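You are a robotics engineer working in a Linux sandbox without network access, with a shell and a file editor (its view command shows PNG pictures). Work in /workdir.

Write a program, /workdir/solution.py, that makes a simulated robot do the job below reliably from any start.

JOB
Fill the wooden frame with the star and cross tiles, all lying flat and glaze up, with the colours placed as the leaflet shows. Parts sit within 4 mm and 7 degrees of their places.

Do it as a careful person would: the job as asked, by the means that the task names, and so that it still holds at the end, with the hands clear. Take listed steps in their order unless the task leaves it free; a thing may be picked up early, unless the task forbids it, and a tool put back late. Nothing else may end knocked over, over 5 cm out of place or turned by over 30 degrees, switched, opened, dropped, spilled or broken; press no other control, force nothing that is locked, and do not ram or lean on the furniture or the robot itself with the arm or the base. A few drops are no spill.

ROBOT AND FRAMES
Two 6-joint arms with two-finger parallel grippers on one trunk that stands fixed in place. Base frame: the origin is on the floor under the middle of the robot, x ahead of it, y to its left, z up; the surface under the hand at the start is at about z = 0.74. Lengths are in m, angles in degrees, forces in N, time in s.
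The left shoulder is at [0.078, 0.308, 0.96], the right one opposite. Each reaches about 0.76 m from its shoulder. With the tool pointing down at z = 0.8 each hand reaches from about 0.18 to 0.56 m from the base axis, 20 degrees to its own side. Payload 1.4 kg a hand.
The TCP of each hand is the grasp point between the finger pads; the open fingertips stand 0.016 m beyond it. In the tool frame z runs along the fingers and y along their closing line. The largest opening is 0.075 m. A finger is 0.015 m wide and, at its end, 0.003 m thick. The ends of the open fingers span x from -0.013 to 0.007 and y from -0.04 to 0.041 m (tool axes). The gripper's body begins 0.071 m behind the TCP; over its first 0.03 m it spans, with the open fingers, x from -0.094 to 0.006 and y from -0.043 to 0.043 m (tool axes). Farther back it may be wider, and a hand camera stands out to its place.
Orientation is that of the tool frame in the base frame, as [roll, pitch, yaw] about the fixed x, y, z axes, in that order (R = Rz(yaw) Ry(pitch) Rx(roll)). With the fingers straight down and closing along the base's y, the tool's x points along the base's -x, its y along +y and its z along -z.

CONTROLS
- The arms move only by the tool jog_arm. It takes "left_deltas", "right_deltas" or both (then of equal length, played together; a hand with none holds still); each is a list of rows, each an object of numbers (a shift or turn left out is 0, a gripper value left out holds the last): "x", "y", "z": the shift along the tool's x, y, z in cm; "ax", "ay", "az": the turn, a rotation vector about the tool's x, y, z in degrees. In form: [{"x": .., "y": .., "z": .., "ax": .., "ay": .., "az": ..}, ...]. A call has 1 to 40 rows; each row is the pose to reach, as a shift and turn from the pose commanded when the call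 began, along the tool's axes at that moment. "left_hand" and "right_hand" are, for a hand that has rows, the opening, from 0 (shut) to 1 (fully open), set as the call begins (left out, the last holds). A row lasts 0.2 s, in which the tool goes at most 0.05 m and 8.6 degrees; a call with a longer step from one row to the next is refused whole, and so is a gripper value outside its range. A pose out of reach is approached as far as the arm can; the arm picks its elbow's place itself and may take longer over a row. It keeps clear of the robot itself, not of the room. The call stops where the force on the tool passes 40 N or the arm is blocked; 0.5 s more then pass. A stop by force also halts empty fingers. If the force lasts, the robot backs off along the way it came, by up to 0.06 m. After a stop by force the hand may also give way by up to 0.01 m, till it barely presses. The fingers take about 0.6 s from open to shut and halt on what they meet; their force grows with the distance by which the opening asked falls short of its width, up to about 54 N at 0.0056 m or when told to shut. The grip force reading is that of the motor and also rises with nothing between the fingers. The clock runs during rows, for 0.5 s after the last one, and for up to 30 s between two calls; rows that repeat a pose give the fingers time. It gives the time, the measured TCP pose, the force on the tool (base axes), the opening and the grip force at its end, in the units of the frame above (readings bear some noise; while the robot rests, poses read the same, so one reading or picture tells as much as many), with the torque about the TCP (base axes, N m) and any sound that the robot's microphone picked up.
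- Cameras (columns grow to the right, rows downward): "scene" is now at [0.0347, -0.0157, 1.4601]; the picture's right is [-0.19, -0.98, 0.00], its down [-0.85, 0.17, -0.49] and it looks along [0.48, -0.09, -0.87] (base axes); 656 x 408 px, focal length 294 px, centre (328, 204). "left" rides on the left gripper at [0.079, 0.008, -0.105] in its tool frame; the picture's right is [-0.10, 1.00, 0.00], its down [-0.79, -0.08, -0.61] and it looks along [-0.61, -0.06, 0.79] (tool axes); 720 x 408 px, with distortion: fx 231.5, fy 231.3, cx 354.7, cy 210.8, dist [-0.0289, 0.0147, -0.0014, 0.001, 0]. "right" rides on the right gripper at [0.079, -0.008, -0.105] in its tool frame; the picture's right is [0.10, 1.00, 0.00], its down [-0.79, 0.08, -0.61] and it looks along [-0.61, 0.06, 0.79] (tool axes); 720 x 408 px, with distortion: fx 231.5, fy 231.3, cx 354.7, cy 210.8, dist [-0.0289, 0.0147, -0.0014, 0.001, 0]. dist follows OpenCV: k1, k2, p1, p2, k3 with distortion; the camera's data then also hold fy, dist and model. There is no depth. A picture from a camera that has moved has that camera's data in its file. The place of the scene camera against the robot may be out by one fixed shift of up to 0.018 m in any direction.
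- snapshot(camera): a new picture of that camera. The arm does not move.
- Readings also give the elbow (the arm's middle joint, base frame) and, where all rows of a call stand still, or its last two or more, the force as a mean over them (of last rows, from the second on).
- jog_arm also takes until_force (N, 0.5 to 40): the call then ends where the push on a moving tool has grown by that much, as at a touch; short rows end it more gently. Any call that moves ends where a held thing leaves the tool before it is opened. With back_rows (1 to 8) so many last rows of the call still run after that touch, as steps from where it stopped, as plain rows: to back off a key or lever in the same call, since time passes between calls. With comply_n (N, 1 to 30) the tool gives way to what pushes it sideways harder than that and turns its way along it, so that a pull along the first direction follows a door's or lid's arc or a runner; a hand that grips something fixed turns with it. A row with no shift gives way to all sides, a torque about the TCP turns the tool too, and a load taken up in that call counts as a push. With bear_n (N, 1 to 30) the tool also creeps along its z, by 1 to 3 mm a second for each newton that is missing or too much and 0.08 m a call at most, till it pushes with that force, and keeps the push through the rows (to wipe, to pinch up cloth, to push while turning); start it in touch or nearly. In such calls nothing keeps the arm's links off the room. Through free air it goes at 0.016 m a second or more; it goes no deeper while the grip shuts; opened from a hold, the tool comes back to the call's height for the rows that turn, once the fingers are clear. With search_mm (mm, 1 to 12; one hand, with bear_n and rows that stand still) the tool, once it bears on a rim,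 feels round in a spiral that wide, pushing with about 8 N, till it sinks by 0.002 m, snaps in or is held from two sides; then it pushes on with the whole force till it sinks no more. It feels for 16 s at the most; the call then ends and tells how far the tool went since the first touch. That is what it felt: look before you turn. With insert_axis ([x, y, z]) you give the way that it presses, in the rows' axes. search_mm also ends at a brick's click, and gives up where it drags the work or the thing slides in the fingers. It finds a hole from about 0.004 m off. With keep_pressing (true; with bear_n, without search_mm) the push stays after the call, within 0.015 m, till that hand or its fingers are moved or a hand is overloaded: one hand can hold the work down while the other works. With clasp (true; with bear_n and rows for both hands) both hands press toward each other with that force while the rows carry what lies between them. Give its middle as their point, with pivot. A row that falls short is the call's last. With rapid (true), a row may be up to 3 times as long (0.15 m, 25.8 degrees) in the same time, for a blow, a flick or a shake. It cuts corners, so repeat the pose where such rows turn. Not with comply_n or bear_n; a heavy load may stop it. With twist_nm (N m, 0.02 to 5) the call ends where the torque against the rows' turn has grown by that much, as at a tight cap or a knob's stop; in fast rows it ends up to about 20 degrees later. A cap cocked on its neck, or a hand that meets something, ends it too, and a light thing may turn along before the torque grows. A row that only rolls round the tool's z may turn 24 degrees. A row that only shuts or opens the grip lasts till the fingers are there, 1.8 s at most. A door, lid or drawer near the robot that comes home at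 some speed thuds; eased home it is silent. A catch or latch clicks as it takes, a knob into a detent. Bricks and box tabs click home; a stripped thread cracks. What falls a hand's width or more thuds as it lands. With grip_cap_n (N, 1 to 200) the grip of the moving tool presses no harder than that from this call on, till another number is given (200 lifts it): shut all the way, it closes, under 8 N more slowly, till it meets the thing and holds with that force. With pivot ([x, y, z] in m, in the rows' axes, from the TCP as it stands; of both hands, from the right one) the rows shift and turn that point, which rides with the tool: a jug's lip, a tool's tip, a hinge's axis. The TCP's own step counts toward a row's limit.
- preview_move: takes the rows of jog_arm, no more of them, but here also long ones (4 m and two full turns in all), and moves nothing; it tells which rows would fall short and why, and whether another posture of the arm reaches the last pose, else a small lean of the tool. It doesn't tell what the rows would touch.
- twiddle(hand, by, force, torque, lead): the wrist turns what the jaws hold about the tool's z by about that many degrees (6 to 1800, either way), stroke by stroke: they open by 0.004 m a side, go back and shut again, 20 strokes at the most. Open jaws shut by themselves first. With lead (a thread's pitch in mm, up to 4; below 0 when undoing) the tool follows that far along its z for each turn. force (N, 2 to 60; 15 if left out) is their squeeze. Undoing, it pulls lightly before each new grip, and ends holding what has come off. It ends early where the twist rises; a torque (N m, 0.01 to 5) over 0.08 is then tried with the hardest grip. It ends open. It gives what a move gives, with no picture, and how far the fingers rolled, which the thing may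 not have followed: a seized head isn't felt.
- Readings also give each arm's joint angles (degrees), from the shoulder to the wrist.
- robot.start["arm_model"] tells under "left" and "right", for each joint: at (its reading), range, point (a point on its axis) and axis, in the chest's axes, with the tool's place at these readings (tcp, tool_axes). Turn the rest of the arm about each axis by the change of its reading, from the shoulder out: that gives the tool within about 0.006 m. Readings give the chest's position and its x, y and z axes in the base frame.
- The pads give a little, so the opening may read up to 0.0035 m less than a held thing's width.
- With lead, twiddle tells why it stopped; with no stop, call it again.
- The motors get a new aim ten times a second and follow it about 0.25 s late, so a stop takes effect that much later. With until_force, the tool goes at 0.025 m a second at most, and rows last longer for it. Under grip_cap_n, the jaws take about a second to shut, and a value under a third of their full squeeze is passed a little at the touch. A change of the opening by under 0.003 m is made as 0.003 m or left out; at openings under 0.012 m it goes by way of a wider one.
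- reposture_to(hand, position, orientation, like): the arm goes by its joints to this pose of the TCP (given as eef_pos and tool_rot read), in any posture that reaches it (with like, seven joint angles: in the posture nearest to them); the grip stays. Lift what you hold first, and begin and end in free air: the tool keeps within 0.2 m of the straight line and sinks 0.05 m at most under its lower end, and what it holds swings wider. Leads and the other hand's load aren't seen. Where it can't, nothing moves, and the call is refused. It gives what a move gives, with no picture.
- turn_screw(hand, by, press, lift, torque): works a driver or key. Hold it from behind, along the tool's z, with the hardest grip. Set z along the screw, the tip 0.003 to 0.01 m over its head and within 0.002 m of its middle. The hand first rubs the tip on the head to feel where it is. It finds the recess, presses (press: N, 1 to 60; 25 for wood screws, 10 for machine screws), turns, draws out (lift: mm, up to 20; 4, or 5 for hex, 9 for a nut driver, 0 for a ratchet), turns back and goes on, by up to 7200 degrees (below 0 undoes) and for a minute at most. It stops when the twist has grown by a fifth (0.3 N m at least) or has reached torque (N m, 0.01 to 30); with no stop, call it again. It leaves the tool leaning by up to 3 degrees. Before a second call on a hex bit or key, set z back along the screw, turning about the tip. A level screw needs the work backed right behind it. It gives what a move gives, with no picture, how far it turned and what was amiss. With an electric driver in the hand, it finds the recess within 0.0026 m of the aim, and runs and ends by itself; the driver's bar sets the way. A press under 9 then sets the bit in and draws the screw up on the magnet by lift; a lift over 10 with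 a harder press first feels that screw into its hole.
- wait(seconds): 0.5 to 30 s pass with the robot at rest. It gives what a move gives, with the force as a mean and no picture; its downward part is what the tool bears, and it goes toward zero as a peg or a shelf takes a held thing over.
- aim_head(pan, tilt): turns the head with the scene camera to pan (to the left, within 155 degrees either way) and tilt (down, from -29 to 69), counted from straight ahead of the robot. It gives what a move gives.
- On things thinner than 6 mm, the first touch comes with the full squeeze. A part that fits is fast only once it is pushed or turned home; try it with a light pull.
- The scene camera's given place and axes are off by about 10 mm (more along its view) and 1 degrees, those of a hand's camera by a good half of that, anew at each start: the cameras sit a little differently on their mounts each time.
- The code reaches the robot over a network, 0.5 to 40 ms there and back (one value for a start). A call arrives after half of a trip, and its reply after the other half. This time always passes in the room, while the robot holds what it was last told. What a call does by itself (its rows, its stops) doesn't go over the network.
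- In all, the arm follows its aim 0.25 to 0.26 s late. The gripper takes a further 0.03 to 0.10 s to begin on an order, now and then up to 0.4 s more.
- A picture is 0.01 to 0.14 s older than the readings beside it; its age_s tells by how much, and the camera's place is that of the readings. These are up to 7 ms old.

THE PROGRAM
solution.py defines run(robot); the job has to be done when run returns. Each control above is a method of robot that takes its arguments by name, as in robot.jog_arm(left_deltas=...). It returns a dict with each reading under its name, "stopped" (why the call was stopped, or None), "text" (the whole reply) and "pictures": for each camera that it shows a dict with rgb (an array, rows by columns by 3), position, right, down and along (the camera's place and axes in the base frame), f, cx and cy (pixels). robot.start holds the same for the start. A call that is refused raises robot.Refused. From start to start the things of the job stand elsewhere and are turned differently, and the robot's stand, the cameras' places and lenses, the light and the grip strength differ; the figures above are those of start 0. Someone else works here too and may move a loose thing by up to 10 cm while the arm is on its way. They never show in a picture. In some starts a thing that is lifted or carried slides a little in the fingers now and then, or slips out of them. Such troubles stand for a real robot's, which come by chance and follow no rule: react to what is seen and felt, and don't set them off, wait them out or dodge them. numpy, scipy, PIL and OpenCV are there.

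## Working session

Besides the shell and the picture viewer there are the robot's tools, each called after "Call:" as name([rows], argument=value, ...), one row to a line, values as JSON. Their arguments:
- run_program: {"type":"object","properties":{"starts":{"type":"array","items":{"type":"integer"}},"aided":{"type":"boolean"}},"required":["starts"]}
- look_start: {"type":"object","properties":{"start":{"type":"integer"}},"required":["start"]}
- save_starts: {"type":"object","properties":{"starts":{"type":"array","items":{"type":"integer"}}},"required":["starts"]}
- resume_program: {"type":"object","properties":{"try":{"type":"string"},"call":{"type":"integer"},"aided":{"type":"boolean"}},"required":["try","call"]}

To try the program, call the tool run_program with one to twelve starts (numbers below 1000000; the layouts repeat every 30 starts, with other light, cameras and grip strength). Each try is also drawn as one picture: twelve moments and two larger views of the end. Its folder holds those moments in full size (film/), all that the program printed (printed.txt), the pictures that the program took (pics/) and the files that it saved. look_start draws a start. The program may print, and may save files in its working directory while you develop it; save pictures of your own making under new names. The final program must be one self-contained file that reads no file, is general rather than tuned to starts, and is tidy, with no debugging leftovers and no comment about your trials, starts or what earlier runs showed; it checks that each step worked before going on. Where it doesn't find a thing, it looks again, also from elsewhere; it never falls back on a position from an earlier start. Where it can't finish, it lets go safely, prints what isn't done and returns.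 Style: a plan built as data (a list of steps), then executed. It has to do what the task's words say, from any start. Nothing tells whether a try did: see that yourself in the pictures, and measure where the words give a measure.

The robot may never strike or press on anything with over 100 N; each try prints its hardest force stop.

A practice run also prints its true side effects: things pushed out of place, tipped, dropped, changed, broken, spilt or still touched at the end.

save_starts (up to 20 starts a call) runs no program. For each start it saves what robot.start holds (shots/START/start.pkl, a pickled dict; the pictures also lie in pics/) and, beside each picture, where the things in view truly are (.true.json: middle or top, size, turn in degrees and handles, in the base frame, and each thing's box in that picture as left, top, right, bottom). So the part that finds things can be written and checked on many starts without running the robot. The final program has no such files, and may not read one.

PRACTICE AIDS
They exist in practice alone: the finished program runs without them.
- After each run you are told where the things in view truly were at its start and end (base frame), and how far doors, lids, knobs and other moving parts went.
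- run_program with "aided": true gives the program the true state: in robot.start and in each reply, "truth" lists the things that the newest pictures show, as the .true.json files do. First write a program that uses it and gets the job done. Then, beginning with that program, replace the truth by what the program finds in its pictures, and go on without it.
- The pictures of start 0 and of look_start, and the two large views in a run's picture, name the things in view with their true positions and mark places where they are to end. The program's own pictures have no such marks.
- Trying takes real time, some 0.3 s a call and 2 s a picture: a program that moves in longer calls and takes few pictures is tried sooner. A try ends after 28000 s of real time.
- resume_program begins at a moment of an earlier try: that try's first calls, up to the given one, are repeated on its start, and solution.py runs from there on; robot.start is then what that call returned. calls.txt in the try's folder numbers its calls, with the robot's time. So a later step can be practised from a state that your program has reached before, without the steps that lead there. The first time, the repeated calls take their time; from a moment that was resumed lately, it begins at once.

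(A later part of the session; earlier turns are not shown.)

```bash
cd /workdir; cat src/a_geometry.py src/b_vision.py
```

```text
"""Lays the star and cross tiles into the wooden frame, in the order and colours of the leaflet.

The arms are soft and their readings are some millimetres off, so every grip and every insertion is steered by
the hand's own camera: edge models of the frame, the tiles and the fingers are fitted to its pictures.
Lengths are in metres and angles in radians; poses are 4 x 4 matrices.
"""
from collections import Counter
from contextlib import suppress
from dataclasses import dataclass, replace
from functools import cache
from itertools import chain, islice, product
from operator import itemgetter

import cv2
import numpy as np
from numpy.linalg import inv, norm
from scipy.spatial.transform import Rotation

MM = 0.001
DEG = np.pi / 180
first = itemgetter(0)


# ---------------------------------------------------------------- poses

def rigid(rotation=np.eye(3), shift=(0, 0, 0)):
    pose = np.eye(4)
    pose[:3, :3], pose[:3, 3] = rotation, shift
    return pose


def twist(motion):
    """The pose given by a shift and a rotation vector."""
    motion = np.array(motion, float)
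    return rigid(cv2.Rodrigues(motion[3:])[0], motion[:3])


def untwist(pose):
    return np.r_[pose[:3, 3], Rotation.from_matrix(pose[:3, :3]).as_rotvec()]


def shift(x=0.0, y=0.0, z=0.0):
    return rigid(shift=(x, y, z))


def turn(axis, angle):
    return twist(np.eye(6)[3 + "xyz".index(axis)] * angle)


def planar(x, y, yaw, z=0.0):
    return twist([x, y, z, 0, 0, yaw])


def lifted(pose, by):
    return shift(z=by) @ pose


def heading(pose):
    return np.arctan2(pose[1, 0], pose[0, 0])


def lean(pose):
    return np.arccos(np.clip(pose[2, 2], -1, 1))


def level(pose, z):
    """The same place and heading, but flat and at height z."""
    return planar(pose[0, 3], pose[1, 3], heading(pose), z)


def apply(pose, points):
    return points @ pose[:3, :3].T + pose[:3, 3]


def carried(pose, motions):
    """Motions (columns of shift and turn) in the axes that pose maps to."""
    turns = pose[:3, :3] @ motions[3:]
    return np.vstack([pose[:3, :3] @ motions[:3] + np.cross(pose[:3, 3], turns.T).T, turns])


def apart(a, b):
    return norm(a[:2, 3] - b[:2, 3])


def unit(vectors):
    return vectors / norm(vectors, axis=-1, keepdims=True)


def wrap(angle, period=2 * np.pi):
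    return (angle + period / 2) % period - period / 2


def ground_grid(middle, reach, cell, z):
    """Points of a level plane, indexed by x and y."""
    steps = [np.arange(-r, r + cell / 2, cell) for r in np.broadcast_to(reach, 2)]
    x, y = np.meshgrid(middle[0] + steps[0], middle[1] + steps[1], indexing="ij")
    return np.stack([x, y, np.full_like(x, z)], -1)


# ---------------------------------------------------------------- the parts
# Each part has its origin on its lattice point, at the height of the glaze.

TABLE = 0.74
TRAY = TABLE + 6 * MM
FRAME_TOP = TABLE + 35 * MM
THICK, GLAZED = 17 * MM, 11.3 * MM      # a tile's height, and that of its sides above the bare foot
BEVEL = 1.5 * MM                        # by which the foot is narrower all round
RIM = -8 * MM
OUTER, INNER = (82.4 * MM, 114.4 * MM), (64.4 * MM, 96.6 * MM)
S = 32.1 * MM                           # half the pitch of the pattern
A = S / np.sqrt(2)
B = S - A

# How each material's colour differs from that of what lies about it.
TINT = {"wood": (0.8, -0.55, -0.25), "teal": (-0.82, 0.41, 0.41), "yellow": (0.45, 0.35, -0.8),
        "blue": (-0.55, -0.25, 0.8), "white": (0, 0, 0), "unclear": (0, 0, 0),
        "light": (0.58, 0.58, 0.58), "dark": (-0.58, -0.58, -0.58)}
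INK = {"yellow": "dark", "white": "dark", "blue": "light", "unclear": "unclear"}


def raised(polygon, z=0.0):
    return np.c_[polygon, np.full(len(polygon), z)]


def repeated(points, times):
    return np.array([apply(turn("z", 2 * np.pi * k / times), raised(points)) for k in range(times)])


def fourfold(quarter):
    return np.vstack(repeated(quarter, 4))[:, :2]


def rectangle(x, y):
    return np.array([(-x, -y), (x, -y), (x, y), (-x, y)])


def inset(polygon, by):
    along = np.roll(polygon, -1, 0) - polygon
    after = along[:, ::-1] * [-1, 1] / norm(along, axis=1)[:, None]
    before = np.roll(after, 1, 0)
    return polygon + by * (after + before) / (1 + (after * before).sum(1))[:, None]


def along_lines(starts, ends, spacing, marks=(0, 0, 0, 0)):
    """Edge samples: rows of a point, the edge's direction, the tint on its left, and whether it is a mere crease."""
    rows = []
    for a, b in zip(np.array(starts, float), np.array(ends, float)):
        count = max(1, round(norm(b - a) / spacing) - 1)
        rows += [np.r_[a + (b - a) * k / (count + 1), (b - a) / norm(b - a), marks] for k in range(1, count + 1)]
    return np.array(rows)


def around(corners, spacing, marks=(0, 0, 0, 0)):
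    return along_lines(corners, np.roll(corners, -1, 0), spacing, marks)


OUTLINE = {kind: raised(inset(np.array(polygon), 0.5 * MM)) for kind, polygon in {
    "star": fourfold([(S, 0), (A, B), (A, A), (B, A)]),
    "cross": fourfold([(S, 0), (A, B), (B, B), (B, A)]),
    "half": [(0, S), (0, -S), (B, -A), (B, -B), (A, -B), (S, 0), (A, B), (B, B), (B, A)],
    "corner": [(0, 0), (S, 0), (A, B), (B, B), (B, A), (0, S)],
}.items()}
DIAMONDS = repeated(np.array([(4.6, 0), (11, -2.7), (17, 0), (11, 2.7)]) * MM, 8)     # printed on each star
MIDDLE = {"star": np.zeros(3), "cross": np.zeros(3), "half": np.array([12 * MM, 0, 0])}
SYMMETRY = {"star": np.pi / 4, "cross": np.pi / 2, "half": 2 * np.pi, "frame": np.pi}
CORNERS = {kind: np.vstack([outline, outline - [0, 0, THICK]]) for kind, outline in OUTLINE.items()}
STANDS = {"star": [22.5], "cross": [45], "half": [180, 45, -45]}       # the directions of the sides that a tile can stand on
FLIP = shift(z=-THICK) @ turn("x", np.pi)
UPSET = 55 * DEG        # from this lean on a tile counts as standing on edge, or as upside down


def grounded(kind, pose):
    """A tile turned as in pose, moved onto the place and the floor of one that lies flat at the origin."""
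    return shift(*-apply(pose, MIDDLE[kind])[:2], -THICK - apply(pose, CORNERS[kind])[:, 2].min()) @ pose


def sideways(off, kind):
    """The farthest that a corner of a tile's foot is from where it belongs, seen from above."""
    foot = OUTLINE[kind] - [0, 0, THICK - 3 * MM]
    return norm((apply(off, foot) - foot)[:, :2], axis=1).max()


def distances(free, cell):
    """How far each cell is from the nearest one that is not free; below 0 within those."""
    outside, inside = (cv2.distanceTransform(np.pad(cells.astype(np.uint8), 1), cv2.DIST_L2, 5) for cells in (free, ~free))
    return (outside - inside)[1:-1, 1:-1] * cell


@dataclass
class Prism:
    outline: np.ndarray     # of its top: anticlockwise, or clockwise for a hollow
    depth: float
    colour: str
    spacing: float          # of its edge samples
    prints: tuple = ()


class Shape:
    """Upright prisms, as edge samples (each row ends with the number of its prism) and as a map of heights."""
    CELL = 0.5 * MM

    def __init__(self, prisms):
        corners = np.vstack([prism.outline[:, :2] for prism in prisms])
        self.origin = corners.min(0) - 2 * MM
        self.map = np.full(((corners.max(0) - self.origin) / self.CELL + 4).astype(int)[::-1], -1, np.float32)
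        parts = []
        for owner, prism in enumerate(prisms):
            cells = ((prism.outline[:, :2] - self.origin) / self.CELL * 16).round().astype(np.int32)
            hollow = cv2.contourArea(cells, oriented=True) < 0
            cv2.fillPoly(self.map, [cells], prism.outline[:, 2].max() - hollow * prism.depth, shift=4)
            tint = TINT[prism.colour]
            parts += [(around(prism.outline, prism.spacing, (*tint, 1)), owner, True),
                      (around(prism.outline - [0, 0, prism.depth], 1.3 * prism.spacing, (*tint, 0)), owner, False),
                      *((around(mark, 1.2 * prism.spacing, (*TINT[INK[prism.colour]], 0)), owner, True) for mark in prism.prints)]
        self.map = cv2.erode(self.map, np.ones((3, 3)))
        self.samples = np.vstack([np.c_[rows, np.full(len(rows), owner)] for rows, owner, _ in parts])
        self.upper = np.concatenate([[upper] * len(rows) for rows, _, upper in parts])
        beyond = self.samples[:, :3] + 3 * MM * np.cross(self.samples[:, 3:6], (0, 0, 1))
        self.samples[:, 9] *= self.heights(beyond)[:, 0] < beyond[:, 2] - 3 * MM
        self.top = self.samples[self.upper]

    def sample(self, layer, points, outside):
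        cells = ((points[..., :2] - self.origin) / self.CELL).astype(np.float32)
        return cv2.remap(layer, cells.reshape(len(cells), -1, 2), None, cv2.INTER_NEAREST, borderValue=outside)

    def heights(self, points):
        return self.sample(self.map, points, -1)

    def hides(self, points, eye):
        sight = eye - points
        rays = points[:, None] + (sight / np.maximum(sight[:, 2:], MM))[:, None] * np.arange(1, 36)[:, None] * MM
        return (self.heights(rays) >= rays[..., 2]).any(1)

    def edges(self, pose, hidden=False):
        """The samples that a camera sees, given the shape's pose in the camera's axes."""
        eye, rows = inv(pose)[:3, 3], self.samples.copy()
        facing = np.cross(rows[:, 3:6], eye - rows[:, :3])[:, 2] < 0
        rows[:, 9] *= facing
        return rows[~(self.hides(rows[:, :3], eye) | hidden) & (facing | self.upper)]


class Solid:
    """A whole tile with its bare foot, as edge samples for whichever side it is seen from."""

    def __init__(self, plan, kind, colour):
        self.plan, self.within, self.tint = plan, distances(plan.map > -1, plan.CELL), TINT[colour]
        rings = [OUTLINE[kind], OUTLINE[kind] - [0, 0, GLAZED], raised(inset(OUTLINE[kind][:, :2], BEVEL), -THICK)]
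        self.samples = np.vstack([*(around(ring, 2.5 * MM) for ring in rings), along_lines(*rings[:2], 2.5 * MM)])

    def cast(self, points, eye):
        """How far before each point its line of sight meets the tile, and whether it meets the glaze there."""
        sight, steps = unit(eye - points), np.arange(60, -60, -1) * MM
        rays = points[:, None] + steps[:, None] * sight[:, None]
        margin = BEVEL * np.maximum(-GLAZED - rays[..., 2], 0) / (THICK - GLAZED)
        inside = (self.plan.sample(self.within, rays, -1) > margin) & (abs(2 * rays[..., 2] + THICK) < THICK)
        met, ahead = inside.any(1), steps[inside.argmax(1)]
        return np.where(met, ahead, -np.inf), met & (points[:, 2] + ahead * sight[:, 2] > -GLAZED)

    def edges(self, pose, hidden=False):
        eye, rows = inv(pose)[:3, 3], self.samples.copy()
        aside = MM * unit(np.cross(eye - rows[:, :3], rows[:, 3:6]))
        (_, on, _), (left, _, right) = zip(*(self.cast(rows[:, :3] + k * aside, eye) for k in (1, 0, -1)))
        rows[:, 6:9] = np.outer(1.0 * left - right, self.tint)
        return rows[(on < 2 * MM) & ~(hidden | left & right)]

    def faces(self, pose):
        """Points in the camera's axes, and toward which of them it sees the glaze, and the bare foot."""
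        points = ground_grid(pose[:2, 3], 45 * MM, 1.5 * MM, pose[2, 3])
        ahead, glazed = self.cast(apply(inv(pose), points.reshape(-1, 3)), inv(pose)[:3, 3])
        faces = np.array([glazed, np.isfinite(ahead) & ~glazed], np.uint8).reshape(2, *points.shape[:2])
        return points, *(cv2.erode(face, np.ones((2, 2))) > 0 for face in faces)


@dataclass(eq=False)
class Tile:
    kind: str
    colour: str
    pose: np.ndarray
    slot: np.ndarray = None     # where it belongs, once it lies in the frame

    def slide(self, dx=0.0, dy=0.0, arc=0.0):
        """Moves a laid tile within the play that its slot leaves."""
        off = inv(self.slot) @ shift(dx, dy) @ self.pose @ turn("z", arc / S)
        dx, dy, arc = np.clip([*off[:2, 3], S * heading(off)], -4 * MM, 4 * MM)
        self.pose = self.slot @ planar(dx, dy, arc / S)

    @property
    def middle(self):
        return apply(self.pose, MIDDLE[self.kind])

    @property
    def tipped(self):
        return lean(self.pose) > DEG

    @property
    def upset(self):
        return lean(self.pose) > UPSET

    def prism(self, spacing, base=np.eye(4)):
        prints = tuple(apply(base @ self.pose, DIAMONDS)) if self.kind == "star" else ()
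        return Prism(apply(base @ self.pose, OUTLINE[self.kind]), GLAZED, self.colour, spacing, prints)


@cache
def tile_shape(kind, colour, upset=False):
    plan = Shape([Tile(kind, colour, np.eye(4)).prism(2 * MM)])
    return Solid(plan, kind, colour) if upset else plan


def frame_prisms(laid, base=np.eye(4)):
    """The frame with its fixed corner pieces and the tiles that lie in it."""
    corners = [Tile("corner", "teal", planar(x, y, k * np.pi / 2)) for k, (x, y) in enumerate(rectangle(2 * S, 3 * S))]
    return [Prism(apply(base, raised(rectangle(*OUTER), RIM)), FRAME_TOP + RIM - TABLE, "wood", 3 * MM),
            Prism(apply(base, raised(rectangle(*INNER), RIM)[::-1]), THICK + RIM - 0.4 * MM, "wood", 3.5 * MM),
            *(corner.prism(2.5 * MM, base) for corner in corners), *(tile.prism(4 * MM, base) for tile in laid)]


EMPTY_FRAME, FIXED_PARTS = Shape(frame_prisms([])), len(frame_prisms([]))


# ---------------------------------------------------------------- pictures

class View:
    """A picture, its camera, and a mask of the pixels that the hand covers."""

    def __init__(self, picture):
        self.image = np.asarray(picture["rgb"], np.float32)
        self.focus = np.array([picture["f"], picture.get("fy", picture["f"])])
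        self.centre = np.array([picture["cx"], picture["cy"]])
        self.distortion = picture.get("dist", np.zeros(5))
        axes = np.transpose([picture["right"], picture["down"], picture["along"]])
        self.pose = rigid(Rotation.from_matrix(axes).as_matrix(), picture["position"])
        self.free = np.ones(self.image.shape[:2], np.float32)

    def project(self, points):
        """Pixels of points that are given in the camera's axes."""
        depth = np.maximum(points[..., 2], 0.01)
        x, y = np.clip(points[..., 0] / depth, -3, 3), np.clip(points[..., 1] / depth, -3, 3)
        k1, k2, p1, p2, k3 = self.distortion
        r2 = x * x + y * y
        k = 1 + r2 * (k1 + r2 * (k2 + r2 * k3))
        bent = [x * k + 2 * p1 * x * y + p2 * (r2 + 2 * x * x), y * k + p1 * (r2 + 2 * y * y) + 2 * p2 * x * y]
        return np.stack(bent, -1) * self.focus + self.centre

    def pixels(self, points):
        return self.project(apply(inv(self.pose), points))

    def colours(self, pixels):
        return cv2.remap(self.image, pixels.astype(np.float32), None, cv2.INTER_CUBIC, borderMode=cv2.BORDER_REPLICATE)

    def shows(self, pixels):
        return cv2.remap(self.free, pixels.astype(np.float32), None, cv2.INTER_LINEAR) > 0.99

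    def logs(self, points):
        """The logarithms of the colours at points that are given in the camera's axes, and which of them it shows."""
        pixels = self.project(points).reshape(len(points), -1, 2)
        return np.log(np.maximum(self.colours(pixels), 0) + 5).reshape(points.shape), self.shows(pixels).reshape(points.shape[:-1])

    def cover(self, points, margin):
        """Masks the convex hull of points that are given in the camera's axes."""
        hull = cv2.convexHull(self.project(points).round().astype(np.int32))
        cv2.fillConvexPoly(self.free, hull, 0)
        cv2.polylines(self.free, [hull], True, 0, 2 * margin)


def peaks(scores, least):
    """The cells in which a map has its peaks, the highest first."""
    cells = np.argwhere((scores >= cv2.dilate(scores, np.ones((7, 7)))) & (scores > least))
    return sorted(map(tuple, cells), key=lambda at: -scores[at])


def search(view, edges, grid, yaws, count):
    """The best poses of a part lying flat in the grid's plane, by the directions of the edges seen there."""
    cell = grid[1, 0, 0] - grid[0, 0, 0]
    pixels = view.pixels(grid)
    top = cv2.GaussianBlur(view.colours(pixels), (0, 0), 0.8)
    dx, dy = np.gradient(top, axis=(0, 1)) / (cv2.blur(top.mean(2), (9, 9))[..., None] + 25)
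    field = ((dx + 1j * dy) ** 2).sum(2) / ((dx * dx + dy * dy).sum(2) + 0.04 ** 2) * view.shows(pixels)
    field = np.dstack([field.real, field.imag]).astype(np.float32)
    half = int(norm(edges[:, :2], axis=1).max() / cell) + 2
    field = np.pad(field, ((half, half), (half, half), (0, 0)))
    best, best_yaw = np.zeros(grid.shape[:2]), np.zeros(grid.shape[:2])
    for yaw in yaws:
        cells = (apply(turn("z", yaw), edges[:, :3])[:, :2] / cell).round().astype(int) + half
        doubled = 2 * (np.arctan2(edges[:, 4], edges[:, 3]) + yaw + np.pi / 2)
        template = np.zeros((2 * half + 1, 2 * half + 1, 2), np.float32)
        np.add.at(template, tuple(cells.T), np.c_[np.cos(doubled), np.sin(doubled)] / len(edges))
        score = cv2.matchTemplate(field, template, cv2.TM_CCORR)
        best_yaw[score > best], best = yaw, np.maximum(score, best)
    return [planar(*grid[at][:2], best_yaw[at], grid[at][2]) for at in peaks(best, 0.2)[:count]]


def all_yaws(kind, step=5 * DEG):
    return np.arange(0, SYMMETRY[kind], step)


def saturate(value, half):
    return value ** 2 / (value ** 2 + half ** 2)


def edge_offsets(view, edges, pixels, along, width):
    """The three likeliest edges across each sample within width pixels: their offsets and their qualities."""
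    steps = np.arange(-width - 1.5, width + 1.6, 0.5)
    line = pixels[:, None] + steps[None, :, None] * (along[:, None, ::-1] * [-1, 1])
    profile = np.maximum(sum(view.colours(line + k * along[:, None]) for k in (-1, 0, 1)) / 3, 0) + 10
    slope = norm(profile[:, 4:] - profile[:, :-4] + profile[:, 3:-1] - profile[:, 1:-3], axis=2)
    before, at, after = slope[:, :-2], slope[:, 1:-1], slope[:, 2:]
    offsets = steps[3:-3] + 0.25 * (before - after) / np.minimum(before - 2 * at + after, -1e-9)
    change = np.log(profile[:, :-6] / profile[:, 6:])
    hue, tint, crease = change - change.mean(2, keepdims=True), edges[:, None, 6:9], edges[:, 9:10]
    glare = np.clip((profile[:, :-6].min(2) - 170) / 40, 0, 1) * (tint.sum(2) > -1)
    contrast = np.maximum((change * tint).sum(2), np.maximum(glare * change.mean(2), 0))
    fitting = np.where(crease, 1 - 0.7 * saturate(norm(hue, axis=2), 0.1), saturate(contrast, 0.04))
    quality = saturate(norm(change, axis=2), 0.12) * np.where(tint.any(2), fitting, 1) * ((at > before) & (at >= after))
    best = np.argsort(-quality, 1)[:, :3]
    quality, offsets = np.take_along_axis(quality, best, 1), np.take_along_axis(offsets, best, 1)
    return np.where(quality > 0, offsets, 0), quality


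@dataclass
class Fit:
    pose: np.ndarray        # of the part, in the camera's axes
    amounts: np.ndarray     # of the free motions
    spread: np.ndarray      # their covariance
    score: float            # mean quality of the edges found, 0 to 1
    seen: float             # share of the samples that is in sight


FINE, WIDE = (4, 2.5, 2), (12, 8, 5, 3, 2, 2)


def fit(view, edges, pose, freedom, widths, start=None, play=None):
    """Fits edge samples to the picture, from the part's pose in the camera's axes.

    The columns of freedom are the motions (in the part's axes) that are expected as one standard deviation.
    Play gives further such motions, of single samples; their amounts come first.
    """
    play = np.zeros((len(edges), 3, 0)) if play is None else play
    inner = play.shape[2]
    amounts = np.r_[np.zeros(inner), np.zeros(freedom.shape[1]) if start is None else start]
    for width in widths:
        now = pose @ twist(freedom @ amounts[inner:])
        points = apply(now, edges[:, :3] + play @ amounts[:inner])
        pixels = view.project(points)
        shown = view.shows(pixels[None])[0] if len(edges) else np.zeros(0, bool)
        used = shown & ((edges[:, 9] == 0) | (width < 5))
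        if (shown & (edges[:, 9] == 0)).sum() < 12:
            return Fit(now, amounts, np.eye(len(amounts)), 0.0, 0.0)
        rows, points, pixels = edges[used], points[used], pixels[used]
        along = view.project(points + 0.1 * MM * rows[:, 3:6] @ now[:3, :3].T) - pixels
        along /= norm(along, axis=1)[:, None] + 1e-12
        across = along[:, ::-1] * [-1, 1] * view.focus / points[:, 2:]
        pull = np.c_[across, -(across * points[:, :2]).sum(1) / points[:, 2]] @ now[:3, :3]
        jacobian = np.c_[np.einsum("ni,nik->nk", pull, play[used]), np.c_[pull, np.cross(rows[:, :3], pull)] @ freedom]
        offsets, quality = edge_offsets(view, rows, pixels, along, width)
        step = np.zeros(len(amounts))
        for blur in np.geomspace(width / 2, max(width / 5, 0.7), 5):
            match = quality * np.exp(-0.5 * ((offsets - (jacobian @ step)[:, None]) / blur) ** 2)
            weights = match / (match.sum(1, keepdims=True) + 0.15) / max(blur, 0.8) ** 2
            information = jacobian.T @ (jacobian * weights.sum(1)[:, None]) + np.eye(len(amounts))
            step = np.linalg.solve(information, jacobian.T @ (weights * offsets).sum(1) - amounts)
        amounts = amounts + step
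    score = np.average(match.max(1), weights=1 - 0.7 * rows[:, 9])
    return Fit(pose @ twist(freedom @ amounts[inner:]), amounts, inv(information), score, shown.mean())


def merit(found):
    return found.score * min(1.0, found.seen + 0.4) - 0.002 * found.amounts[-12:] @ found.amounts[-12:]


def best_fit(view, edges, pose, freedom, tries, enough=0.75, play=None):
    """The best of several fits that begin at scattered poses."""
    scatter = np.random.default_rng(0).normal(size=(tries, freedom.shape[1]))
    best = fit(view, edges, pose, freedom, FINE, None, play)
    for start in [None, *scatter]:
        best = max(best, fit(view, edges, pose, freedom, WIDE, start, play), key=merit)
        if merit(best) > enough:
            break
    return best


def glaze(view, kind, pose):
    """The colour of a tile at a pose in the camera's axes: "unclear" under glare, None if no such glaze is there."""
    if kind != "star":
        edges = tile_shape(kind, "teal").samples
        colours, shown = view.logs(apply(pose, edges[:, :3] - 2 * MM * np.cross(edges[:, 3:6], (0, 0, 1))))
        return "teal" if shown.any() and np.percentile(colours[shown] @ [-1, 0.5, 0.5], 70) > 0.33 else None
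    spots = DIAMONDS.mean(1)
    (ink, shown), (ground, also) = view.logs(apply(pose, spots)), view.logs(apply(pose @ turn("z", np.pi / 8), 1.4 * spots))
    ink, ground = ink[shown & also], ground[shown & also]
    if len(ink) < 3 or abs(contrast := np.median((ink - ground).mean(1))) < 0.05:
        return None
    warmth = np.mean((ink + ground) @ [0.5, 0.5, -1])
    if contrast > 0.2 and warmth < 0.1:
        return "blue"
    if contrast < -0.3 and not -0.25 < warmth < 0.55:
        return "yellow" if warmth > 0 else "white"
    return "unclear"


def loose(x=0.0, y=0.0, z=0.0, tilt=0.0, yaw=0.0):
    """Freedom of a part, in millimetres and degrees."""
    return np.diag([x * MM, y * MM, z * MM, tilt * DEG, tilt * DEG, yaw * DEG])


def play_of(edges, tiles, spread):
    """How the samples of a frame move when each of the tiles in it shifts along x or y, or turns."""
    play = np.zeros((len(edges), 3, len(tiles), 3))
    for k, tile in enumerate(tiles):
        own = edges[:, 10] == FIXED_PARTS + k
        play[own, :, k, :2] = spread * np.eye(3, 2)
        play[own, :, k, 2] = np.cross((0, 0, spread / S), edges[own, :3] - tile.pose[:3, 3])
    return play.reshape(len(edges), 3, -1)


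# Ways in which a fallen tile may lean.
TIPS = [turn("z", way) @ turn("y", tilt * DEG) @ turn("z", -way)
        for tilt, count in ((0, 1), (22, 6), (42, 8)) for way in np.arange(count) * 2 * np.pi / count]


def fallen(view, tile, grid, count, vacant):
    """Poses from which to fit a fallen tile at the vacant places of a grid: leaning, upside down or on edge."""
    flat = list(filter(vacant, search(view, tile_shape(tile.kind, tile.colour).top, grid, all_yaws(tile.kind), 30)))
    colours, shown = view.logs(apply(inv(view.pose), grid))
    tinted = (colours @ TINT[tile.colour] > 0.41) & shown
    patches = [shift(*grid[at]) for at in peaks(cv2.GaussianBlur(tinted.astype(np.float32), (0, 0), 10), 0.1)]
    stands = [turn("z", yaw * DEG) @ shift(y=aside * MM) @ grounded(tile.kind, turn("y", np.pi / 2) @ turn("z", -side * DEG))
              for yaw in range(0, 360, 20) for aside in (-7, 7) for side in STANDS[tile.kind]]
    patches = list(filter(vacant, patches))[:2] or [shift(*grid.mean((0, 1)))]
    return [pose @ tip for pose, tip in chain(product(flat[:count], TIPS + [FLIP]), product(patches, stands))]


def fit_among(view, obstacles, tile, pose, freedom, widths):
    """Fits a tile that obstacles may hide in part; its pose and the camera's are given in their axes."""
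    shape, there = tile_shape(tile.kind, tile.colour, lean(pose) > UPSET), inv(view.pose) @ pose
    hidden = obstacles.hides(apply(pose, shape.samples[:, :3]) + [0, 0, MM], view.pose[:3, 3])
    return fit(view, shape.edges(there, hidden), there, freedom, widths)


def looks_right(view, tile, pose):
    """Whether a tile at a pose shows glaze and bare clay where it should."""
    there = inv(view.pose) @ pose
    if lean(pose) < UPSET:
        return glaze(view, tile.kind, there) in (tile.colour, "unclear")
    points, *faces = tile_shape(tile.kind, tile.colour, True).faces(there)
    colours, shown = view.logs(points)
    glazed, bare = (colours[face & shown] for face in faces)
    tinted = len(glazed) < 50 or tile.colour == "white" or np.percentile(glazed @ TINT[tile.colour], 70) > 0.25
    warm = len(bare) > 10 and 0.05 < np.median(bare @ [1, 0, -1]) < 0.42
    return tinted and warm and (lean(pose) < np.pi - UPSET or glaze(view, tile.kind, there @ FLIP) is None)


def best_guesses(view, obstacles, tile, seeds):
    """The best few distinct poses to which the fits from some seeds lead."""
    fits, guesses = [], []
    for seed in seeds:
        freedom = carried(inv(seed) @ shift(*apply(seed, MIDDLE[tile.kind])), loose(4, 4, 4, 8 if lean(seed) < np.pi - UPSET else 2, 8))
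        fits.append(fit_among(view, obstacles, tile, seed, freedom, WIDE))
    for pose in (view.pose @ found.pose for found in sorted(fits, key=merit, reverse=True)):
        fresh = len(guesses) < 8 and all(abs(apply(guess - pose, CORNERS[tile.kind])).max() > 3 * MM for guess in guesses)
        if fresh and (lean(pose) < UPSET or looks_right(view, tile, pose)):
            guesses.append(pose)
    return guesses


def seated(view, obstacles, tile):
    """The best fit of a tile lying flat within the play of its slot."""
    shifts = [shift(x * MM, y * MM) for x in ((-1, 1, 2.5) if tile.kind == "half" else (-2, 0, 2)) for y in (-2, 0, 2)]
    return max((fit_among(view, obstacles, tile, tile.slot @ off, loose(0.3, 0.3, 0.2, 0.2, 0.8), FINE[1:]) for off in shifts), key=merit)


def resting(obstacles, kind, pose):
    """Whether a tile at a pose lies on the obstacles or the table, neither sunk into them nor above them."""
    face = around(raised(inset(OUTLINE[kind][:, :2], 3 * MM)), 3 * MM)[:, :3]
    points = apply(pose, np.vstack([face, face - [0, 0, THICK]]))
    gaps = points[:, 2] - np.maximum(obstacles.heights(points)[:, 0], TABLE - FRAME_TOP)
    return np.mean(gaps < -5 * MM) < 0.08 and gaps.min() < (7 + 3 * np.sin(lean(pose))) * MM


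def triangulate(views, obstacles, tile):
    """Finds a tile about the place of the given one, however it lies, from several sides; gives scores and poses."""
    for lead, view in enumerate(views):
        grids = [ground_grid(tile.pose[:2, 3], 0.06, 1.5 * MM, z) for z in (-12 * MM, 8 * MM)]
        seeds = [seed for grid in grids for seed in fallen(view, tile, grid, 5, lambda pose: True)]
        for pose in best_guesses(view, obstacles, tile, seeds):
            freedom = loose(5, 5, 8, 8, 5)
            for turn_number, other in enumerate((views * 3)[lead:lead + 2 * len(views)]):
                found = fit_among(other, obstacles, tile, pose, freedom, WIDE[2:] if 0 < turn_number < len(views) else FINE)
                pose = other.pose @ found.pose
                freedom = np.linalg.cholesky(freedom @ found.spread @ freedom.T + loose(0.7, 0.7, 0.7, 0.5, 0.5) ** 2)
            if resting(obstacles, tile.kind, pose) and any(looks_right(other, tile, pose) for other in views):
                fits = [fit_among(other, obstacles, tile, pose, loose(0.6, 0.6, 0.6, 0.5, 0.5), FINE[1:]) for other in views]
                yield np.mean([merit(found) for found in fits]), pose
```

```bash
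cd /workdir; cat src/c_arm.py src/d_plan.py
```

```text
# ---------------------------------------------------------------- the arms

SHOULDER = {"left": np.array([0.06, 0.3, 0.96]), "right": np.array([0.06, -0.3, 0.96])}
UPPER_ARM, FOREARM, WRIST = 0.264, (0.245, 0.06), 0.074
HAND = np.array([0.044, 0, 0.1663])
DOWN = turn("y", np.pi)
JOINT_LOW = np.array([-120, -80, 34, -83, 20, -112]) * DEG
JOINT_HIGH = np.array([120, 110, 165, 83, 160, 112]) * DEG
FRICTION = np.array([0.42, 1.5, 0.55, 0.52, 0.72, 0.6]) * DEG      # by how much each joint trails its command
FAST, SLOW, CREEP = 36 * MM, 8 * MM, 3 * MM                         # steps from row to row
PLATFORM = 0.165                                                    # the hand has to stay ahead of this x
FULL_OPENING = 75 * MM
FINGERTIP = np.array([0, 0, 14.8 * MM])

# One finger in the tool's axes, y counted from its pad: its sections at the tip, at the knee and at the root.
FINGER = np.array([[(6.14, 2.33, 13.54), (6.14, 0, 13.54), (-6.59, 0, 15.11), (-6.59, 2.3, 15.11)],
                   [(7.16, 6.51, -14.44), (7.16, 0, -14.44), (-27.1, 0, -14.44), (-27.1, 5, -14.44)],
                   [(7.86, 24.5, -59.0), (7.86, 0, -59.0), (-57.9, 0, -59.0), (-57.9, 10, -59.0)]]) * MM
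HAND_BODY = np.vstack([raised(rectangle(8 * MM, 62 * MM), z) for z in (-61 * MM, -90 * MM)])
HAND_OUTLINE = np.vstack([HAND_BODY, *([(0.1, 0.03 * side, -0.11), (-0.095, 0.045 * side, -0.08)] for side in (1, -1))])


def fingers(opening):
    return [(FINGER + [0, opening / 2, 0]) * [1, side, 1] for side in (1, -1)]


def finger_edges(opening):
    lines = []
    for tip, knee, root in fingers(opening):
        lines += [(tip[0], knee[0]), (knee[0], (knee[0] + 2 * root[0]) / 3), (tip[2], (knee[2] + root[2]) / 2),
                  (tip[1], tip[2])]
    return along_lines(*zip(*lines), 2 * MM)


def hand_pose(x, y, z, yaw, tilt):
    """The tool pose with the fingertips at x, y, z; with a tilt above 0 they point ahead."""
    return planar(x, y, yaw, z) @ turn("y", -tilt) @ DOWN @ shift(*-FINGERTIP)


def forward(side, q):
    upper = shift(*SHOULDER[side]) @ turn("z", q[0]) @ shift(x=0.02) @ turn("y", q[1]) @ shift(z=UPPER_ARM)
    fore = turn("y", q[2] - np.pi / 2) @ shift(x=FOREARM[0], z=FOREARM[1]) @ turn("y", q[3] - np.pi / 2)
    return upper @ fore @ shift(z=-WRIST) @ turn("x", np.pi / 2 - q[4]) @ turn("z", -q[5]) @ DOWN @ shift(*HAND)


def backward(side, pose):
    """The joint angles for a tool pose; beyond reach they are those of the straight arm."""
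    x, y, z = apply(pose, -HAND) - SHOULDER[side]
    swing = np.arctan2(y, x)
    hand = turn("z", -swing) @ pose @ DOWN
    roll, pitch = np.arcsin(hand[1, 2]), np.arctan2(hand[0, 2], hand[2, 2])
    spin = heading(turn("x", roll) @ turn("y", -pitch) @ hand)
    out, up = np.hypot(x, y) - 0.02 + WRIST * np.sin(pitch), z + WRIST * np.cos(pitch)
    fore = norm(FOREARM)
    span = np.clip(np.hypot(out, up), 0.05, UPPER_ARM + fore - 1e-6)
    shoulder = np.pi / 2 - np.arctan2(up, out) - np.arccos((UPPER_ARM ** 2 + span ** 2 - fore ** 2) / (2 * UPPER_ARM * span))
    elbow = np.pi + np.arctan2(*FOREARM[::-1]) - np.arccos((UPPER_ARM ** 2 + fore ** 2 - span ** 2) / (2 * UPPER_ARM * fore))
    return np.array([swing, shoulder, elbow, np.pi + pitch - shoulder - elbow, np.pi / 2 + roll, -spin])


def limited(q):
    """Joint angles within their ranges; an arm that would be too straight bends, but keeps its direction."""
    low, high = JOINT_LOW - 3 * DEG, JOINT_HIGH + 2 * DEG
    return np.clip(q + max(0, low[2] - q[2]) * np.array([0, -0.5, 1, -0.5, 0, 0]), low, high)


def between(a, b, step, swing):
    """Poses on the straight way from a to b, with b."""
    motion = untwist(inv(a) @ b)
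    count = int(max(norm(motion[:3]) / step, norm(motion[3:]) / swing)) + 1
    return [a @ twist(motion * k / count) for k in range(1, count + 1)]


def paced(side, orders, pace):
    """Tool poses through joint angles, slowing down toward the end: the faster the arm goes, the more it strays."""
    rows, left = [orders[-1]], 0.0
    for earlier in orders[-2::-1]:
        motion = untwist(inv(forward(side, earlier)) @ forward(side, rows[-1]))
        gap = max(norm(motion[:3]), 0.3 * norm(motion[3:]))
        while gap > 0:
            step = min(pace, 0.45 * left + pace / 4)
            step = gap if gap < 1.3 * step else step
            rows.append(rows[-1] + (earlier - rows[-1]) * step / gap)
            gap, left = gap - step, left + step
    return [forward(side, q) for q in rows[-2::-1]]


class Arm:
    """One arm with its camera. It learns its joints' friction and the error of their readings as it works."""

    def __init__(self, robot, side):
        self.robot, self.side = robot, side
        self.friction = FRICTION
        self.bias = np.zeros(6)                             # the lead that the command needs besides, as for a load
        self.error = np.zeros(6)                            # true joint angles less those read
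        self.doubt = np.zeros((6, 6))                       # the covariance of that
        self.base = np.eye(4)                               # the shift that makes both arms agree on places
        self.mounts = []                                    # the camera's place on the tool, as the robot gives it
        self.camera = None                                  # and as found from the fingers
        self.note(robot.start)
        self.synchronise()

    @property
    def tool(self):
        return self.base @ forward(self.side, self.joints + self.error)

    def angles(self, pose):
        """The joint angles, as they will read, for a true tool pose."""
        return backward(self.side, inv(self.base) @ pose) - self.error

    def strain(self, pose):
        """How awkward a tool pose is to work in; infinite where it is out of reach."""
        nearest, _, lowest = apply(pose, HAND_OUTLINE).min(0)
        if nearest < PLATFORM + self.base[0, 3] or lowest < TRAY + THICK + 8 * MM or lean(pose @ DOWN) > 50 * DEG:
            return np.inf
        room = np.inf
        for height in (0, 50 * MM):
            q = self.angles(lifted(pose, height))
            if (room := min(room, (q - JOINT_LOW).min(), (JOINT_HIGH - q).min())) < 0:
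                return np.inf
        return (12 * DEG / (room + 4 * DEG)) ** 2 + 0.3 * q[5] ** 2

    def note(self, reply):
        turned = Rotation.from_euler("xyz", reply[self.side + "_tool_rot"], degrees=True)
        self.read = rigid(turned.as_matrix(), reply[self.side + "_eef_pos"])
        self.joints = backward(self.side, self.read)
        self.opening = reply[self.side + "_opening"]

    def synchronise(self):
        """Makes the commanded pose, which rows count from, a known one."""
        self.aim = self.read
        angles = Rotation.from_matrix(self.aim[:3, :3]).as_euler("xyz", degrees=True)
        self.note(self.robot.reposture_to(hand=self.side, position=self.aim[:3, 3].tolist(), orientation=angles.tolist()))

    def motions(self):
        """The tool's motion, in its own axes, for each joint."""
        q, back = self.joints + self.error, inv(self.tool) @ self.base
        return np.transpose([untwist(back @ forward(self.side, q + 1e-5 * one)) / 1e-5 for one in np.eye(6)])

    def command(self, poses, opening=None):
        rows = []
        for last, pose in zip([self.aim, *poses], poses):
            rows += between(last, pose, 0.048, 8.4 * DEG)
        for start in range(0, len(rows), 40):
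            motions = [untwist(inv(self.aim) @ row) * np.repeat([100, 1 / DEG], 3) for row in rows[start:start + 40]]
            order = {self.side + "_deltas": [dict(zip(("x", "y", "z", "ax", "ay", "az"), m.tolist())) for m in motions]}
            if opening is not None:
                order[self.side + "_hand"] = float(np.clip(opening / FULL_OPENING, 0, 1))
            reply = self.robot.jog_arm(**order)
            self.note(reply)
            self.aim = rows[start:start + 40][-1]
            if reply["stopped"] or "out of reach" in reply["text"]:
                self.synchronise()
                return False
        return True

    def follow(self, path, pace, opening=None, rest=2, learn=True):
        """Runs through joint angles (as read), each joint's command leading by its friction."""
        start = reached = self.joints
        if pace == FAST:
            self.bias, learn = self.bias / 2, False
        orders, way = [backward(self.side, self.aim)], np.zeros(6)
        hold = np.maximum(self.friction - 0.6 * DEG, 0)
        idle = np.clip(orders[0] - start - self.bias, -hold, hold)
        for q in path:
            moving = abs(q - reached) > 0.03 * DEG
            way = np.where(moving, np.sign(q - reached), way)
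            lead = self.bias + np.where(way, way * self.friction, idle)
            if len(orders) == 1 and pace < FAST:
                orders.append(reached + lead)
            reached = np.where(moving, q, reached)
            orders.append(reached + lead)
        done = self.command(paced(self.side, orders, pace) + [forward(self.side, orders[-1])] * rest, opening)
        moved = self.joints - start
        self.doubt = self.doubt + np.diag(np.minimum(abs(moved), 0.2 * DEG) + 0.015 * abs(moved) + 0.03 * DEG) ** 2
        if done and learn and rest:
            way = np.where(way, way, np.sign(moved) * (abs(moved) > 0.15 * DEG))
            surprise = abs(way) * (orders[-1] - self.joints - self.bias - way * self.friction)
            self.bias = np.clip(self.bias + 0.5 * surprise, -2 * DEG, 2 * DEG)
            self.friction = np.clip(self.friction + 0.06 * way * surprise, 0.6 * FRICTION, 1.5 * FRICTION)
        return done

    def go(self, *goals, pace=FAST, **options):
        """Takes the tool along straight lines through the goals."""
        poses = []
        for last, goal in zip([self.tool, *goals], goals):
            poses += between(last, goal, 0.04, 7.5 * DEG)
        return self.follow([limited(self.angles(pose)) for pose in poses], pace, **options)

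    def nudge(self, goal, point, slack, **options):
        """A small move of a point of the tool, made by as few of the heavy joints as the slack in height allows."""
        here = shift(*apply(self.tool, point))
        wanted = untwist(inv(here) @ goal @ inv(self.tool) @ here)
        motions = carried(inv(here) @ self.tool, self.motions())
        weights = 1 / np.array([0.2 * MM, 0.2 * MM, slack, 1.2 * DEG, 1.2 * DEG, 0.3 * DEG])
        for joints in ([3, 4, 5], [0, 3, 4, 5], [1, 3, 4, 5], [0, 1, 3, 4, 5], [0, 1, 2, 3, 4, 5]):
            step = np.zeros(6)
            step[joints] = np.linalg.lstsq(motions[:, joints] * weights[:, None], wanted * weights, rcond=None)[0]
            if abs((motions @ step - wanted) * weights).max() < 1:
                break
        return self.follow([self.joints + step], CREEP if norm(wanted[:3]) < 20 * MM else SLOW, **options)

    def haul(self, goal):
        """Moves the tool against a load, keeping half the lead that its command has now."""
        lead = (backward(self.side, self.aim) - self.joints) / 2
        path = [self.angles(pose) + lead for pose in between(self.tool, goal, 0.02, 5 * DEG)]
        self.command([forward(self.side, q) for q in path + path[-1:] * 2])
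        self.doubt = self.doubt + np.eye(6) * (0.5 * DEG) ** 2

    def grip(self, opening):
        """Sets the fingers, with the arm at rest."""
        self.command([self.aim] * 4, opening)

    def relax(self):
        """Takes the push out of the command."""
        self.follow([self.joints], SLOW, rest=3, learn=False)

    def picture(self):
        view = View(self.robot.snapshot(camera=self.side)["pictures"][self.side])
        self.mounts.append(untwist(inv(self.read) @ view.pose))
        self.given = twist(np.median(self.mounts, 0))
        self.joints = backward(self.side, view.pose @ inv(self.given))
        return view

    def calibrate(self):
        """Finds the camera's true place on the hand from the fingers' outline; tells whether that worked."""
        freedom, scores = np.diag([4 * MM, 4 * MM, 6 * MM, 0.4 * DEG, 0.4 * DEG, 0.4 * DEG]), []
        for opening in (45 * MM, FULL_OPENING):
            self.grip(opening)
            view = self.picture()
            camera = self.camera if scores else self.given
            found = best_fit(view, finger_edges(self.opening), inv(camera), carried(camera, freedom), 40, 0.85)
            self.camera, freedom = inv(found.pose), freedom @ np.linalg.cholesky(found.spread)
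            scores.append(found.score)
        spread = np.linalg.solve(self.motions(), loose(5, 5, 5, 3, 3))
        self.doubt = spread @ spread.T
        return min(scores) > 0.65

    def look(self):
        view = self.picture()
        view.pose = self.tool @ self.camera
        for finger in fingers(self.opening):
            for part in (finger[:2], finger[1:]):
                view.cover(apply(inv(self.camera), part.reshape(-1, 3)), 2)
        view.cover(apply(inv(self.camera), HAND_BODY), 4)
        return view

    def freedom(self, pose, own):
        """What a part at this pose may seem to do: its own freedom, and the doubt about the arm."""
        return np.hstack([own, -carried(inv(pose) @ self.tool, self.motions() @ np.linalg.cholesky(self.doubt))])

    def accept(self, view, found):
        """Takes over what a fit tells about the arm, and gives the part's pose."""
        root = np.linalg.cholesky(self.doubt)
        self.error = self.error + root @ found.amounts[-6:]
        self.doubt = root @ found.spread[-6:, -6:] @ root.T
        view.pose = self.tool @ self.camera
        return view.pose @ found.pose


# ---------------------------------------------------------------- choosing grips and places

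GRIP_DEPTH = 4.5 * MM
PAD_LIP = 2.3 * MM      # the fingers touch things this far below their outline
TILTS = np.arange(0, 46, 5) * DEG

# Where the fingertips take each kind of tile (x, y and heading in its axes), its width there, the grip's drawback and
# its steepest tilt: tilted fingers ride up out of a notch.
GRIPS = {"star": [(planar(0, 0, (22.5 + 45 * k) * DEG), 55 * MM, 0, 40 * DEG) for k in range(8)],
         "cross": [(planar(0, 0, (45 + 90 * k) * DEG), 45 * MM, 0, 20 * DEG) for k in range(4)]
         + [(turn("z", 90 * k * DEG) @ shift(-19 * MM), 18 * MM, 1.5, 45 * DEG) for k in range(4)],
         "half": [(planar(15.9 * MM, 0, yaw * DEG), 31 * MM, 0, 40 * DEG) for yaw in (90, -90)]
         + [(planar(19.5 * MM, 0, yaw * DEG), 18 * MM, drawback, 40 * DEG) for yaw, drawback in ((0, 0.5), (180, 4))]
         + [(planar(MM, 0, yaw * DEG), 61 * MM, 4, 20 * DEG) for yaw in (0, 180)]}


def grip_pose(tilt):
    """The tool pose whose pads reach GRIP_DEPTH below the origin and are centred on it at its height."""
    pose = hand_pose(0, 0, 0, 0, tilt)
    tip, knee = apply(pose, FINGER[0, 1:3]), apply(pose, FINGER[1, 1:3])
    sunk = tip[:, 2].min() + GRIP_DEPTH
    section = tip + (knee - tip) * ((sunk - tip[:, 2]) / (knee - tip)[:, 2])[:, None]
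    return shift(-section[:, 0].mean(), 0, -sunk) @ pose


@cache
def fingertips(opening, margin):
    """Points on the ends of both fingers, grown by a margin."""
    points = []
    for side in (1, -1):
        for share in (0, 0.15, 0.3, 0.5):
            section = (1 - share) * FINGER[0] + share * FINGER[1] + margin * np.array([(1, 1, 0), (1, 0, 0), (-1, 0, 0), (-1, 1, 0)])
            section = (section + [0, opening / 2, 0]) * [1, side, 1]
            points += [section, around(section, 3 * MM)[:, :3]]
    return np.vstack(points)


def headroom(obstacles, pose, opening, margin):
    """How far the fingers can sink from a tool pose before they meet an obstacle."""
    points = apply(pose, fingertips(round(opening, 3), margin))
    return (points[:, 2] - obstacles.heights(points)[:, 0]).min() - PAD_LIP


@dataclass
class Grasp:
    arm: Arm
    pose: np.ndarray        # of the tool, in the tile's axes
    tilt: float
    width: float            # of the tile between the pads
    opening: float          # with which the fingers come down
    cost: float
    landing: np.ndarray     # how it sets the tile down, in the axes of one that lies flat


@cache
def all_grasps(arms, kind):
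    return [Grasp(arm, place @ grip_pose(tilt), tilt, width, width, drawback + ((tilt - 8 * DEG) / (25 * DEG)) ** 2, np.eye(4))
            for arm in arms for place, width, drawback, steepest in GRIPS[kind] for tilt in TILTS if tilt < steepest + DEG]


def righting_grasps(arms, tile):
    """A tile on edge is taken by its faces. One that is upside down is turned on edge, or else laid more handily."""
    if lean(tile.pose) < np.pi - UPSET:
        up = np.arctan2(tile.pose[2, 1], tile.pose[2, 0])
        upright = shift(*MIDDLE[tile.kind] - [0, 0, THICK / 2]) @ turn("z", up) @ turn("y", np.pi / 2)
        grips = [(upright @ planar(0, 0, yaw * DEG, rise * MM), THICK, rise / 4) for yaw in (90, -90) for rise in (9, 16)]
        tilts = [(tilt, tilt, tilt / 20) for tilt in (-10, 0, 10, 20, 30)]
    else:
        grips = [(FLIP @ lifted(place, -3 * MM), width, 0) for place, width, _, steepest in GRIPS[tile.kind] if steepest > 30 * DEG]
        tilts = [(43, -49, 0), (43, -38, 1), (-36, 44, 1), (39, -33, 8), (-30, 42, 8), (0, 0, 30), (15, 15, 30), (30, 30, 31)]
    for arm, (place, width, drawback), (tilt, later, detriment) in product(arms, grips, tilts):
        pose = place @ grip_pose(tilt * DEG)
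        landing = grounded(tile.kind, hand_pose(0, 0, 0, 0, later * DEG) @ inv(pose))
        wobble = apply(landing, MIDDLE[tile.kind])[2] / (3 * MM)
        yield Grasp(arm, pose, tilt * DEG, width, width, drawback + detriment + wobble, shift(*28 * MM * landing[:2, 2]) @ landing)


def pickups(arms, tile, obstacles):
    """The grasps that reach a tile with the fingers clear of its neighbours."""
    for grasp in righting_grasps(arms, tile) if tile.upset else all_grasps(arms, tile.kind):
        pose = tile.pose @ grasp.pose
        cost = grasp.cost + grasp.arm.strain(pose)
        for spare, margin, drawback in ((20, 4, 0), (14, 3, 0.5), (9, 2, 2), (6, 1, 6), (4, 0, 12)) if cost < np.inf else ():
            opening = min(grasp.width + spare * MM, FULL_OPENING)
            if min(headroom(obstacles, pose, gap, margin * MM) for gap in (opening, grasp.width + 3 * MM)) > 0:
                yield replace(grasp, opening=opening, cost=cost + drawback)
                break


def insertion(grasp, kind, frame, slot):
    """The cost of setting a tile into a slot with a grasp, and the best of the tile's like turns for that."""
    turned = [slot @ turn("z", spin) for spin in np.arange(0, 6.2, SYMMETRY[kind])]
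    costs = [2 * grasp.arm.strain(frame @ pose @ grasp.pose) for pose in turned]
    return min(costs) + (grasp.tilt / (11 * DEG)) ** 2, turned[np.argmin(costs)]


def snug(slot, empty):
    """Where a tile is best left: a little off its slot, away from the neighbouring slots that are still empty."""
    away = sum((slot[:3, 3] - other[:3, 3] for other in empty if apart(slot, other) < 1.5 * S), np.zeros(3))
    return shift(*1.1 * MM * away / max(norm(away), MM)) @ slot


def leeway(shape, kind, slot):
    """The small shift from its slot at which a tile has the most room to come down."""
    room = distances(shape.map < RIM - MM, shape.CELL)
    outline = apply(slot, around(OUTLINE[kind], 1.5 * MM)[:, :3])
    shifts = ground_grid((0, 0), 2.5 * MM, 0.25 * MM, 0).reshape(-1, 3)
    tight = np.maximum(3 * MM - shape.sample(room, outline + shifts[:, None], 0), 0)
    return shifts[np.argmin((tight ** 2).mean(1) + 0.03 * (shifts ** 2).sum(1))]


class Cloth:
    """The free part of the table, as the scene camera shows it."""
    CELL = 4 * MM

    def __init__(self, view, frame):
        self.grid = ground_grid((0.48, 0), (0.36, 0.68), self.CELL, TABLE)
        pixels = view.pixels(self.grid)
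        colours = np.log(np.maximum(cv2.blur(view.colours(pixels), (3, 3)), 0) + 10)
        beside = (abs(apply(inv(frame), self.grid)[..., :2]) - OUTER).max(2)
        colours -= np.median(colours[(beside > 0.01) & (beside < 0.03)], 0)
        shown = view.shows(pixels)
        bare = shown & (colours.std(2) < 0.04) & (colours.mean(2) > -0.7)
        view.cover(apply(inv(view.pose) @ frame, np.vstack([raised(rectangle(*OUTER), z) for z in (0, TABLE - FRAME_TOP)])), 3)
        self.bare, self.bare_without_frame = (distances(cv2.medianBlur(free.astype(np.uint8), 3) > 0, self.CELL)
                                              for free in (bare, bare | shown & ~view.shows(pixels)))

    def room(self, layer, points):
        cells = ((points - self.grid[0, 0])[:, :2] / self.CELL).round().astype(int)
        return layer[tuple(np.clip(cells, 0, np.array(layer.shape) - 1).T)]


def awkwardness(frame):
    """How far a pose of the frame is from that in which both arms work best."""
    return ((frame[0, 3] - 0.34) / 0.025) ** 2 + (frame[1, 3] / 0.06) ** 2 + ((heading(frame) + 8 * DEG) / (18 * DEG)) ** 2


def wall_grips(shape):
    """Tool poses, in the frame's axes, that pinch a wall where no tile is in the way; each with its drawback."""
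    x, y = np.add(OUTER, INNER) / 2
    places = [planar(side * x, k * S, np.pi / 2) for side in (1, -1) for k in (0, 1, -1)]
    places += [planar(k * S / 2, side * y, 0) for side in (1, -1) for k in (0, -1)]
    grips = [(place @ planar(0, 0, yaw, RIM - MM) @ grip_pose(tilt), (tilt / (20 * DEG)) ** 2 + (place[1, 3] / (40 * MM)) ** 2)
             for place in places for yaw in (0, np.pi) for tilt in TILTS[:-1]]
    return [grip for grip in grips if headroom(shape, grip[0], 36 * MM, MM) > 0]


def drag_path(start, goal):
    """Poses of the frame on its way to a goal; it leaves the gap between the trays before it moves sideways."""
    (dx, dy), swing = goal[:2, 3] - start[:2, 3], heading(goal) - heading(start)
    return [planar(start[0, 3] + dx * t, start[1, 3] + dy * t ** 3, heading(start) + swing * min(1, 1.5 * t), FRAME_TOP)
            for t in (0.2, 0.45, 0.7, 0.85, 1)]


def work_place(cloth, frame):
    """The handiest pose to which the frame can be slid over bare cloth."""
    rim = around(raised(rectangle(*OUTER)), 15 * MM)[:, :3]

    def cost(goal):
        rooms = [cloth.room(cloth.bare_without_frame, apply(pose, rim)).min() for pose in drag_path(frame, goal)]
        return awkwardness(goal) + (np.maximum(14 * MM - np.array(rooms), 0) ** 2).sum() / (7 * MM) ** 2

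    return min((planar(x, frame[1, 3] + y, yaw * DEG, FRAME_TOP) for x in np.arange(0.325, 0.44, 0.015)
                for y in np.arange(-0.14, 0.141, 0.01) for yaw in (-16, -8, 0, 8)), key=cost)
```

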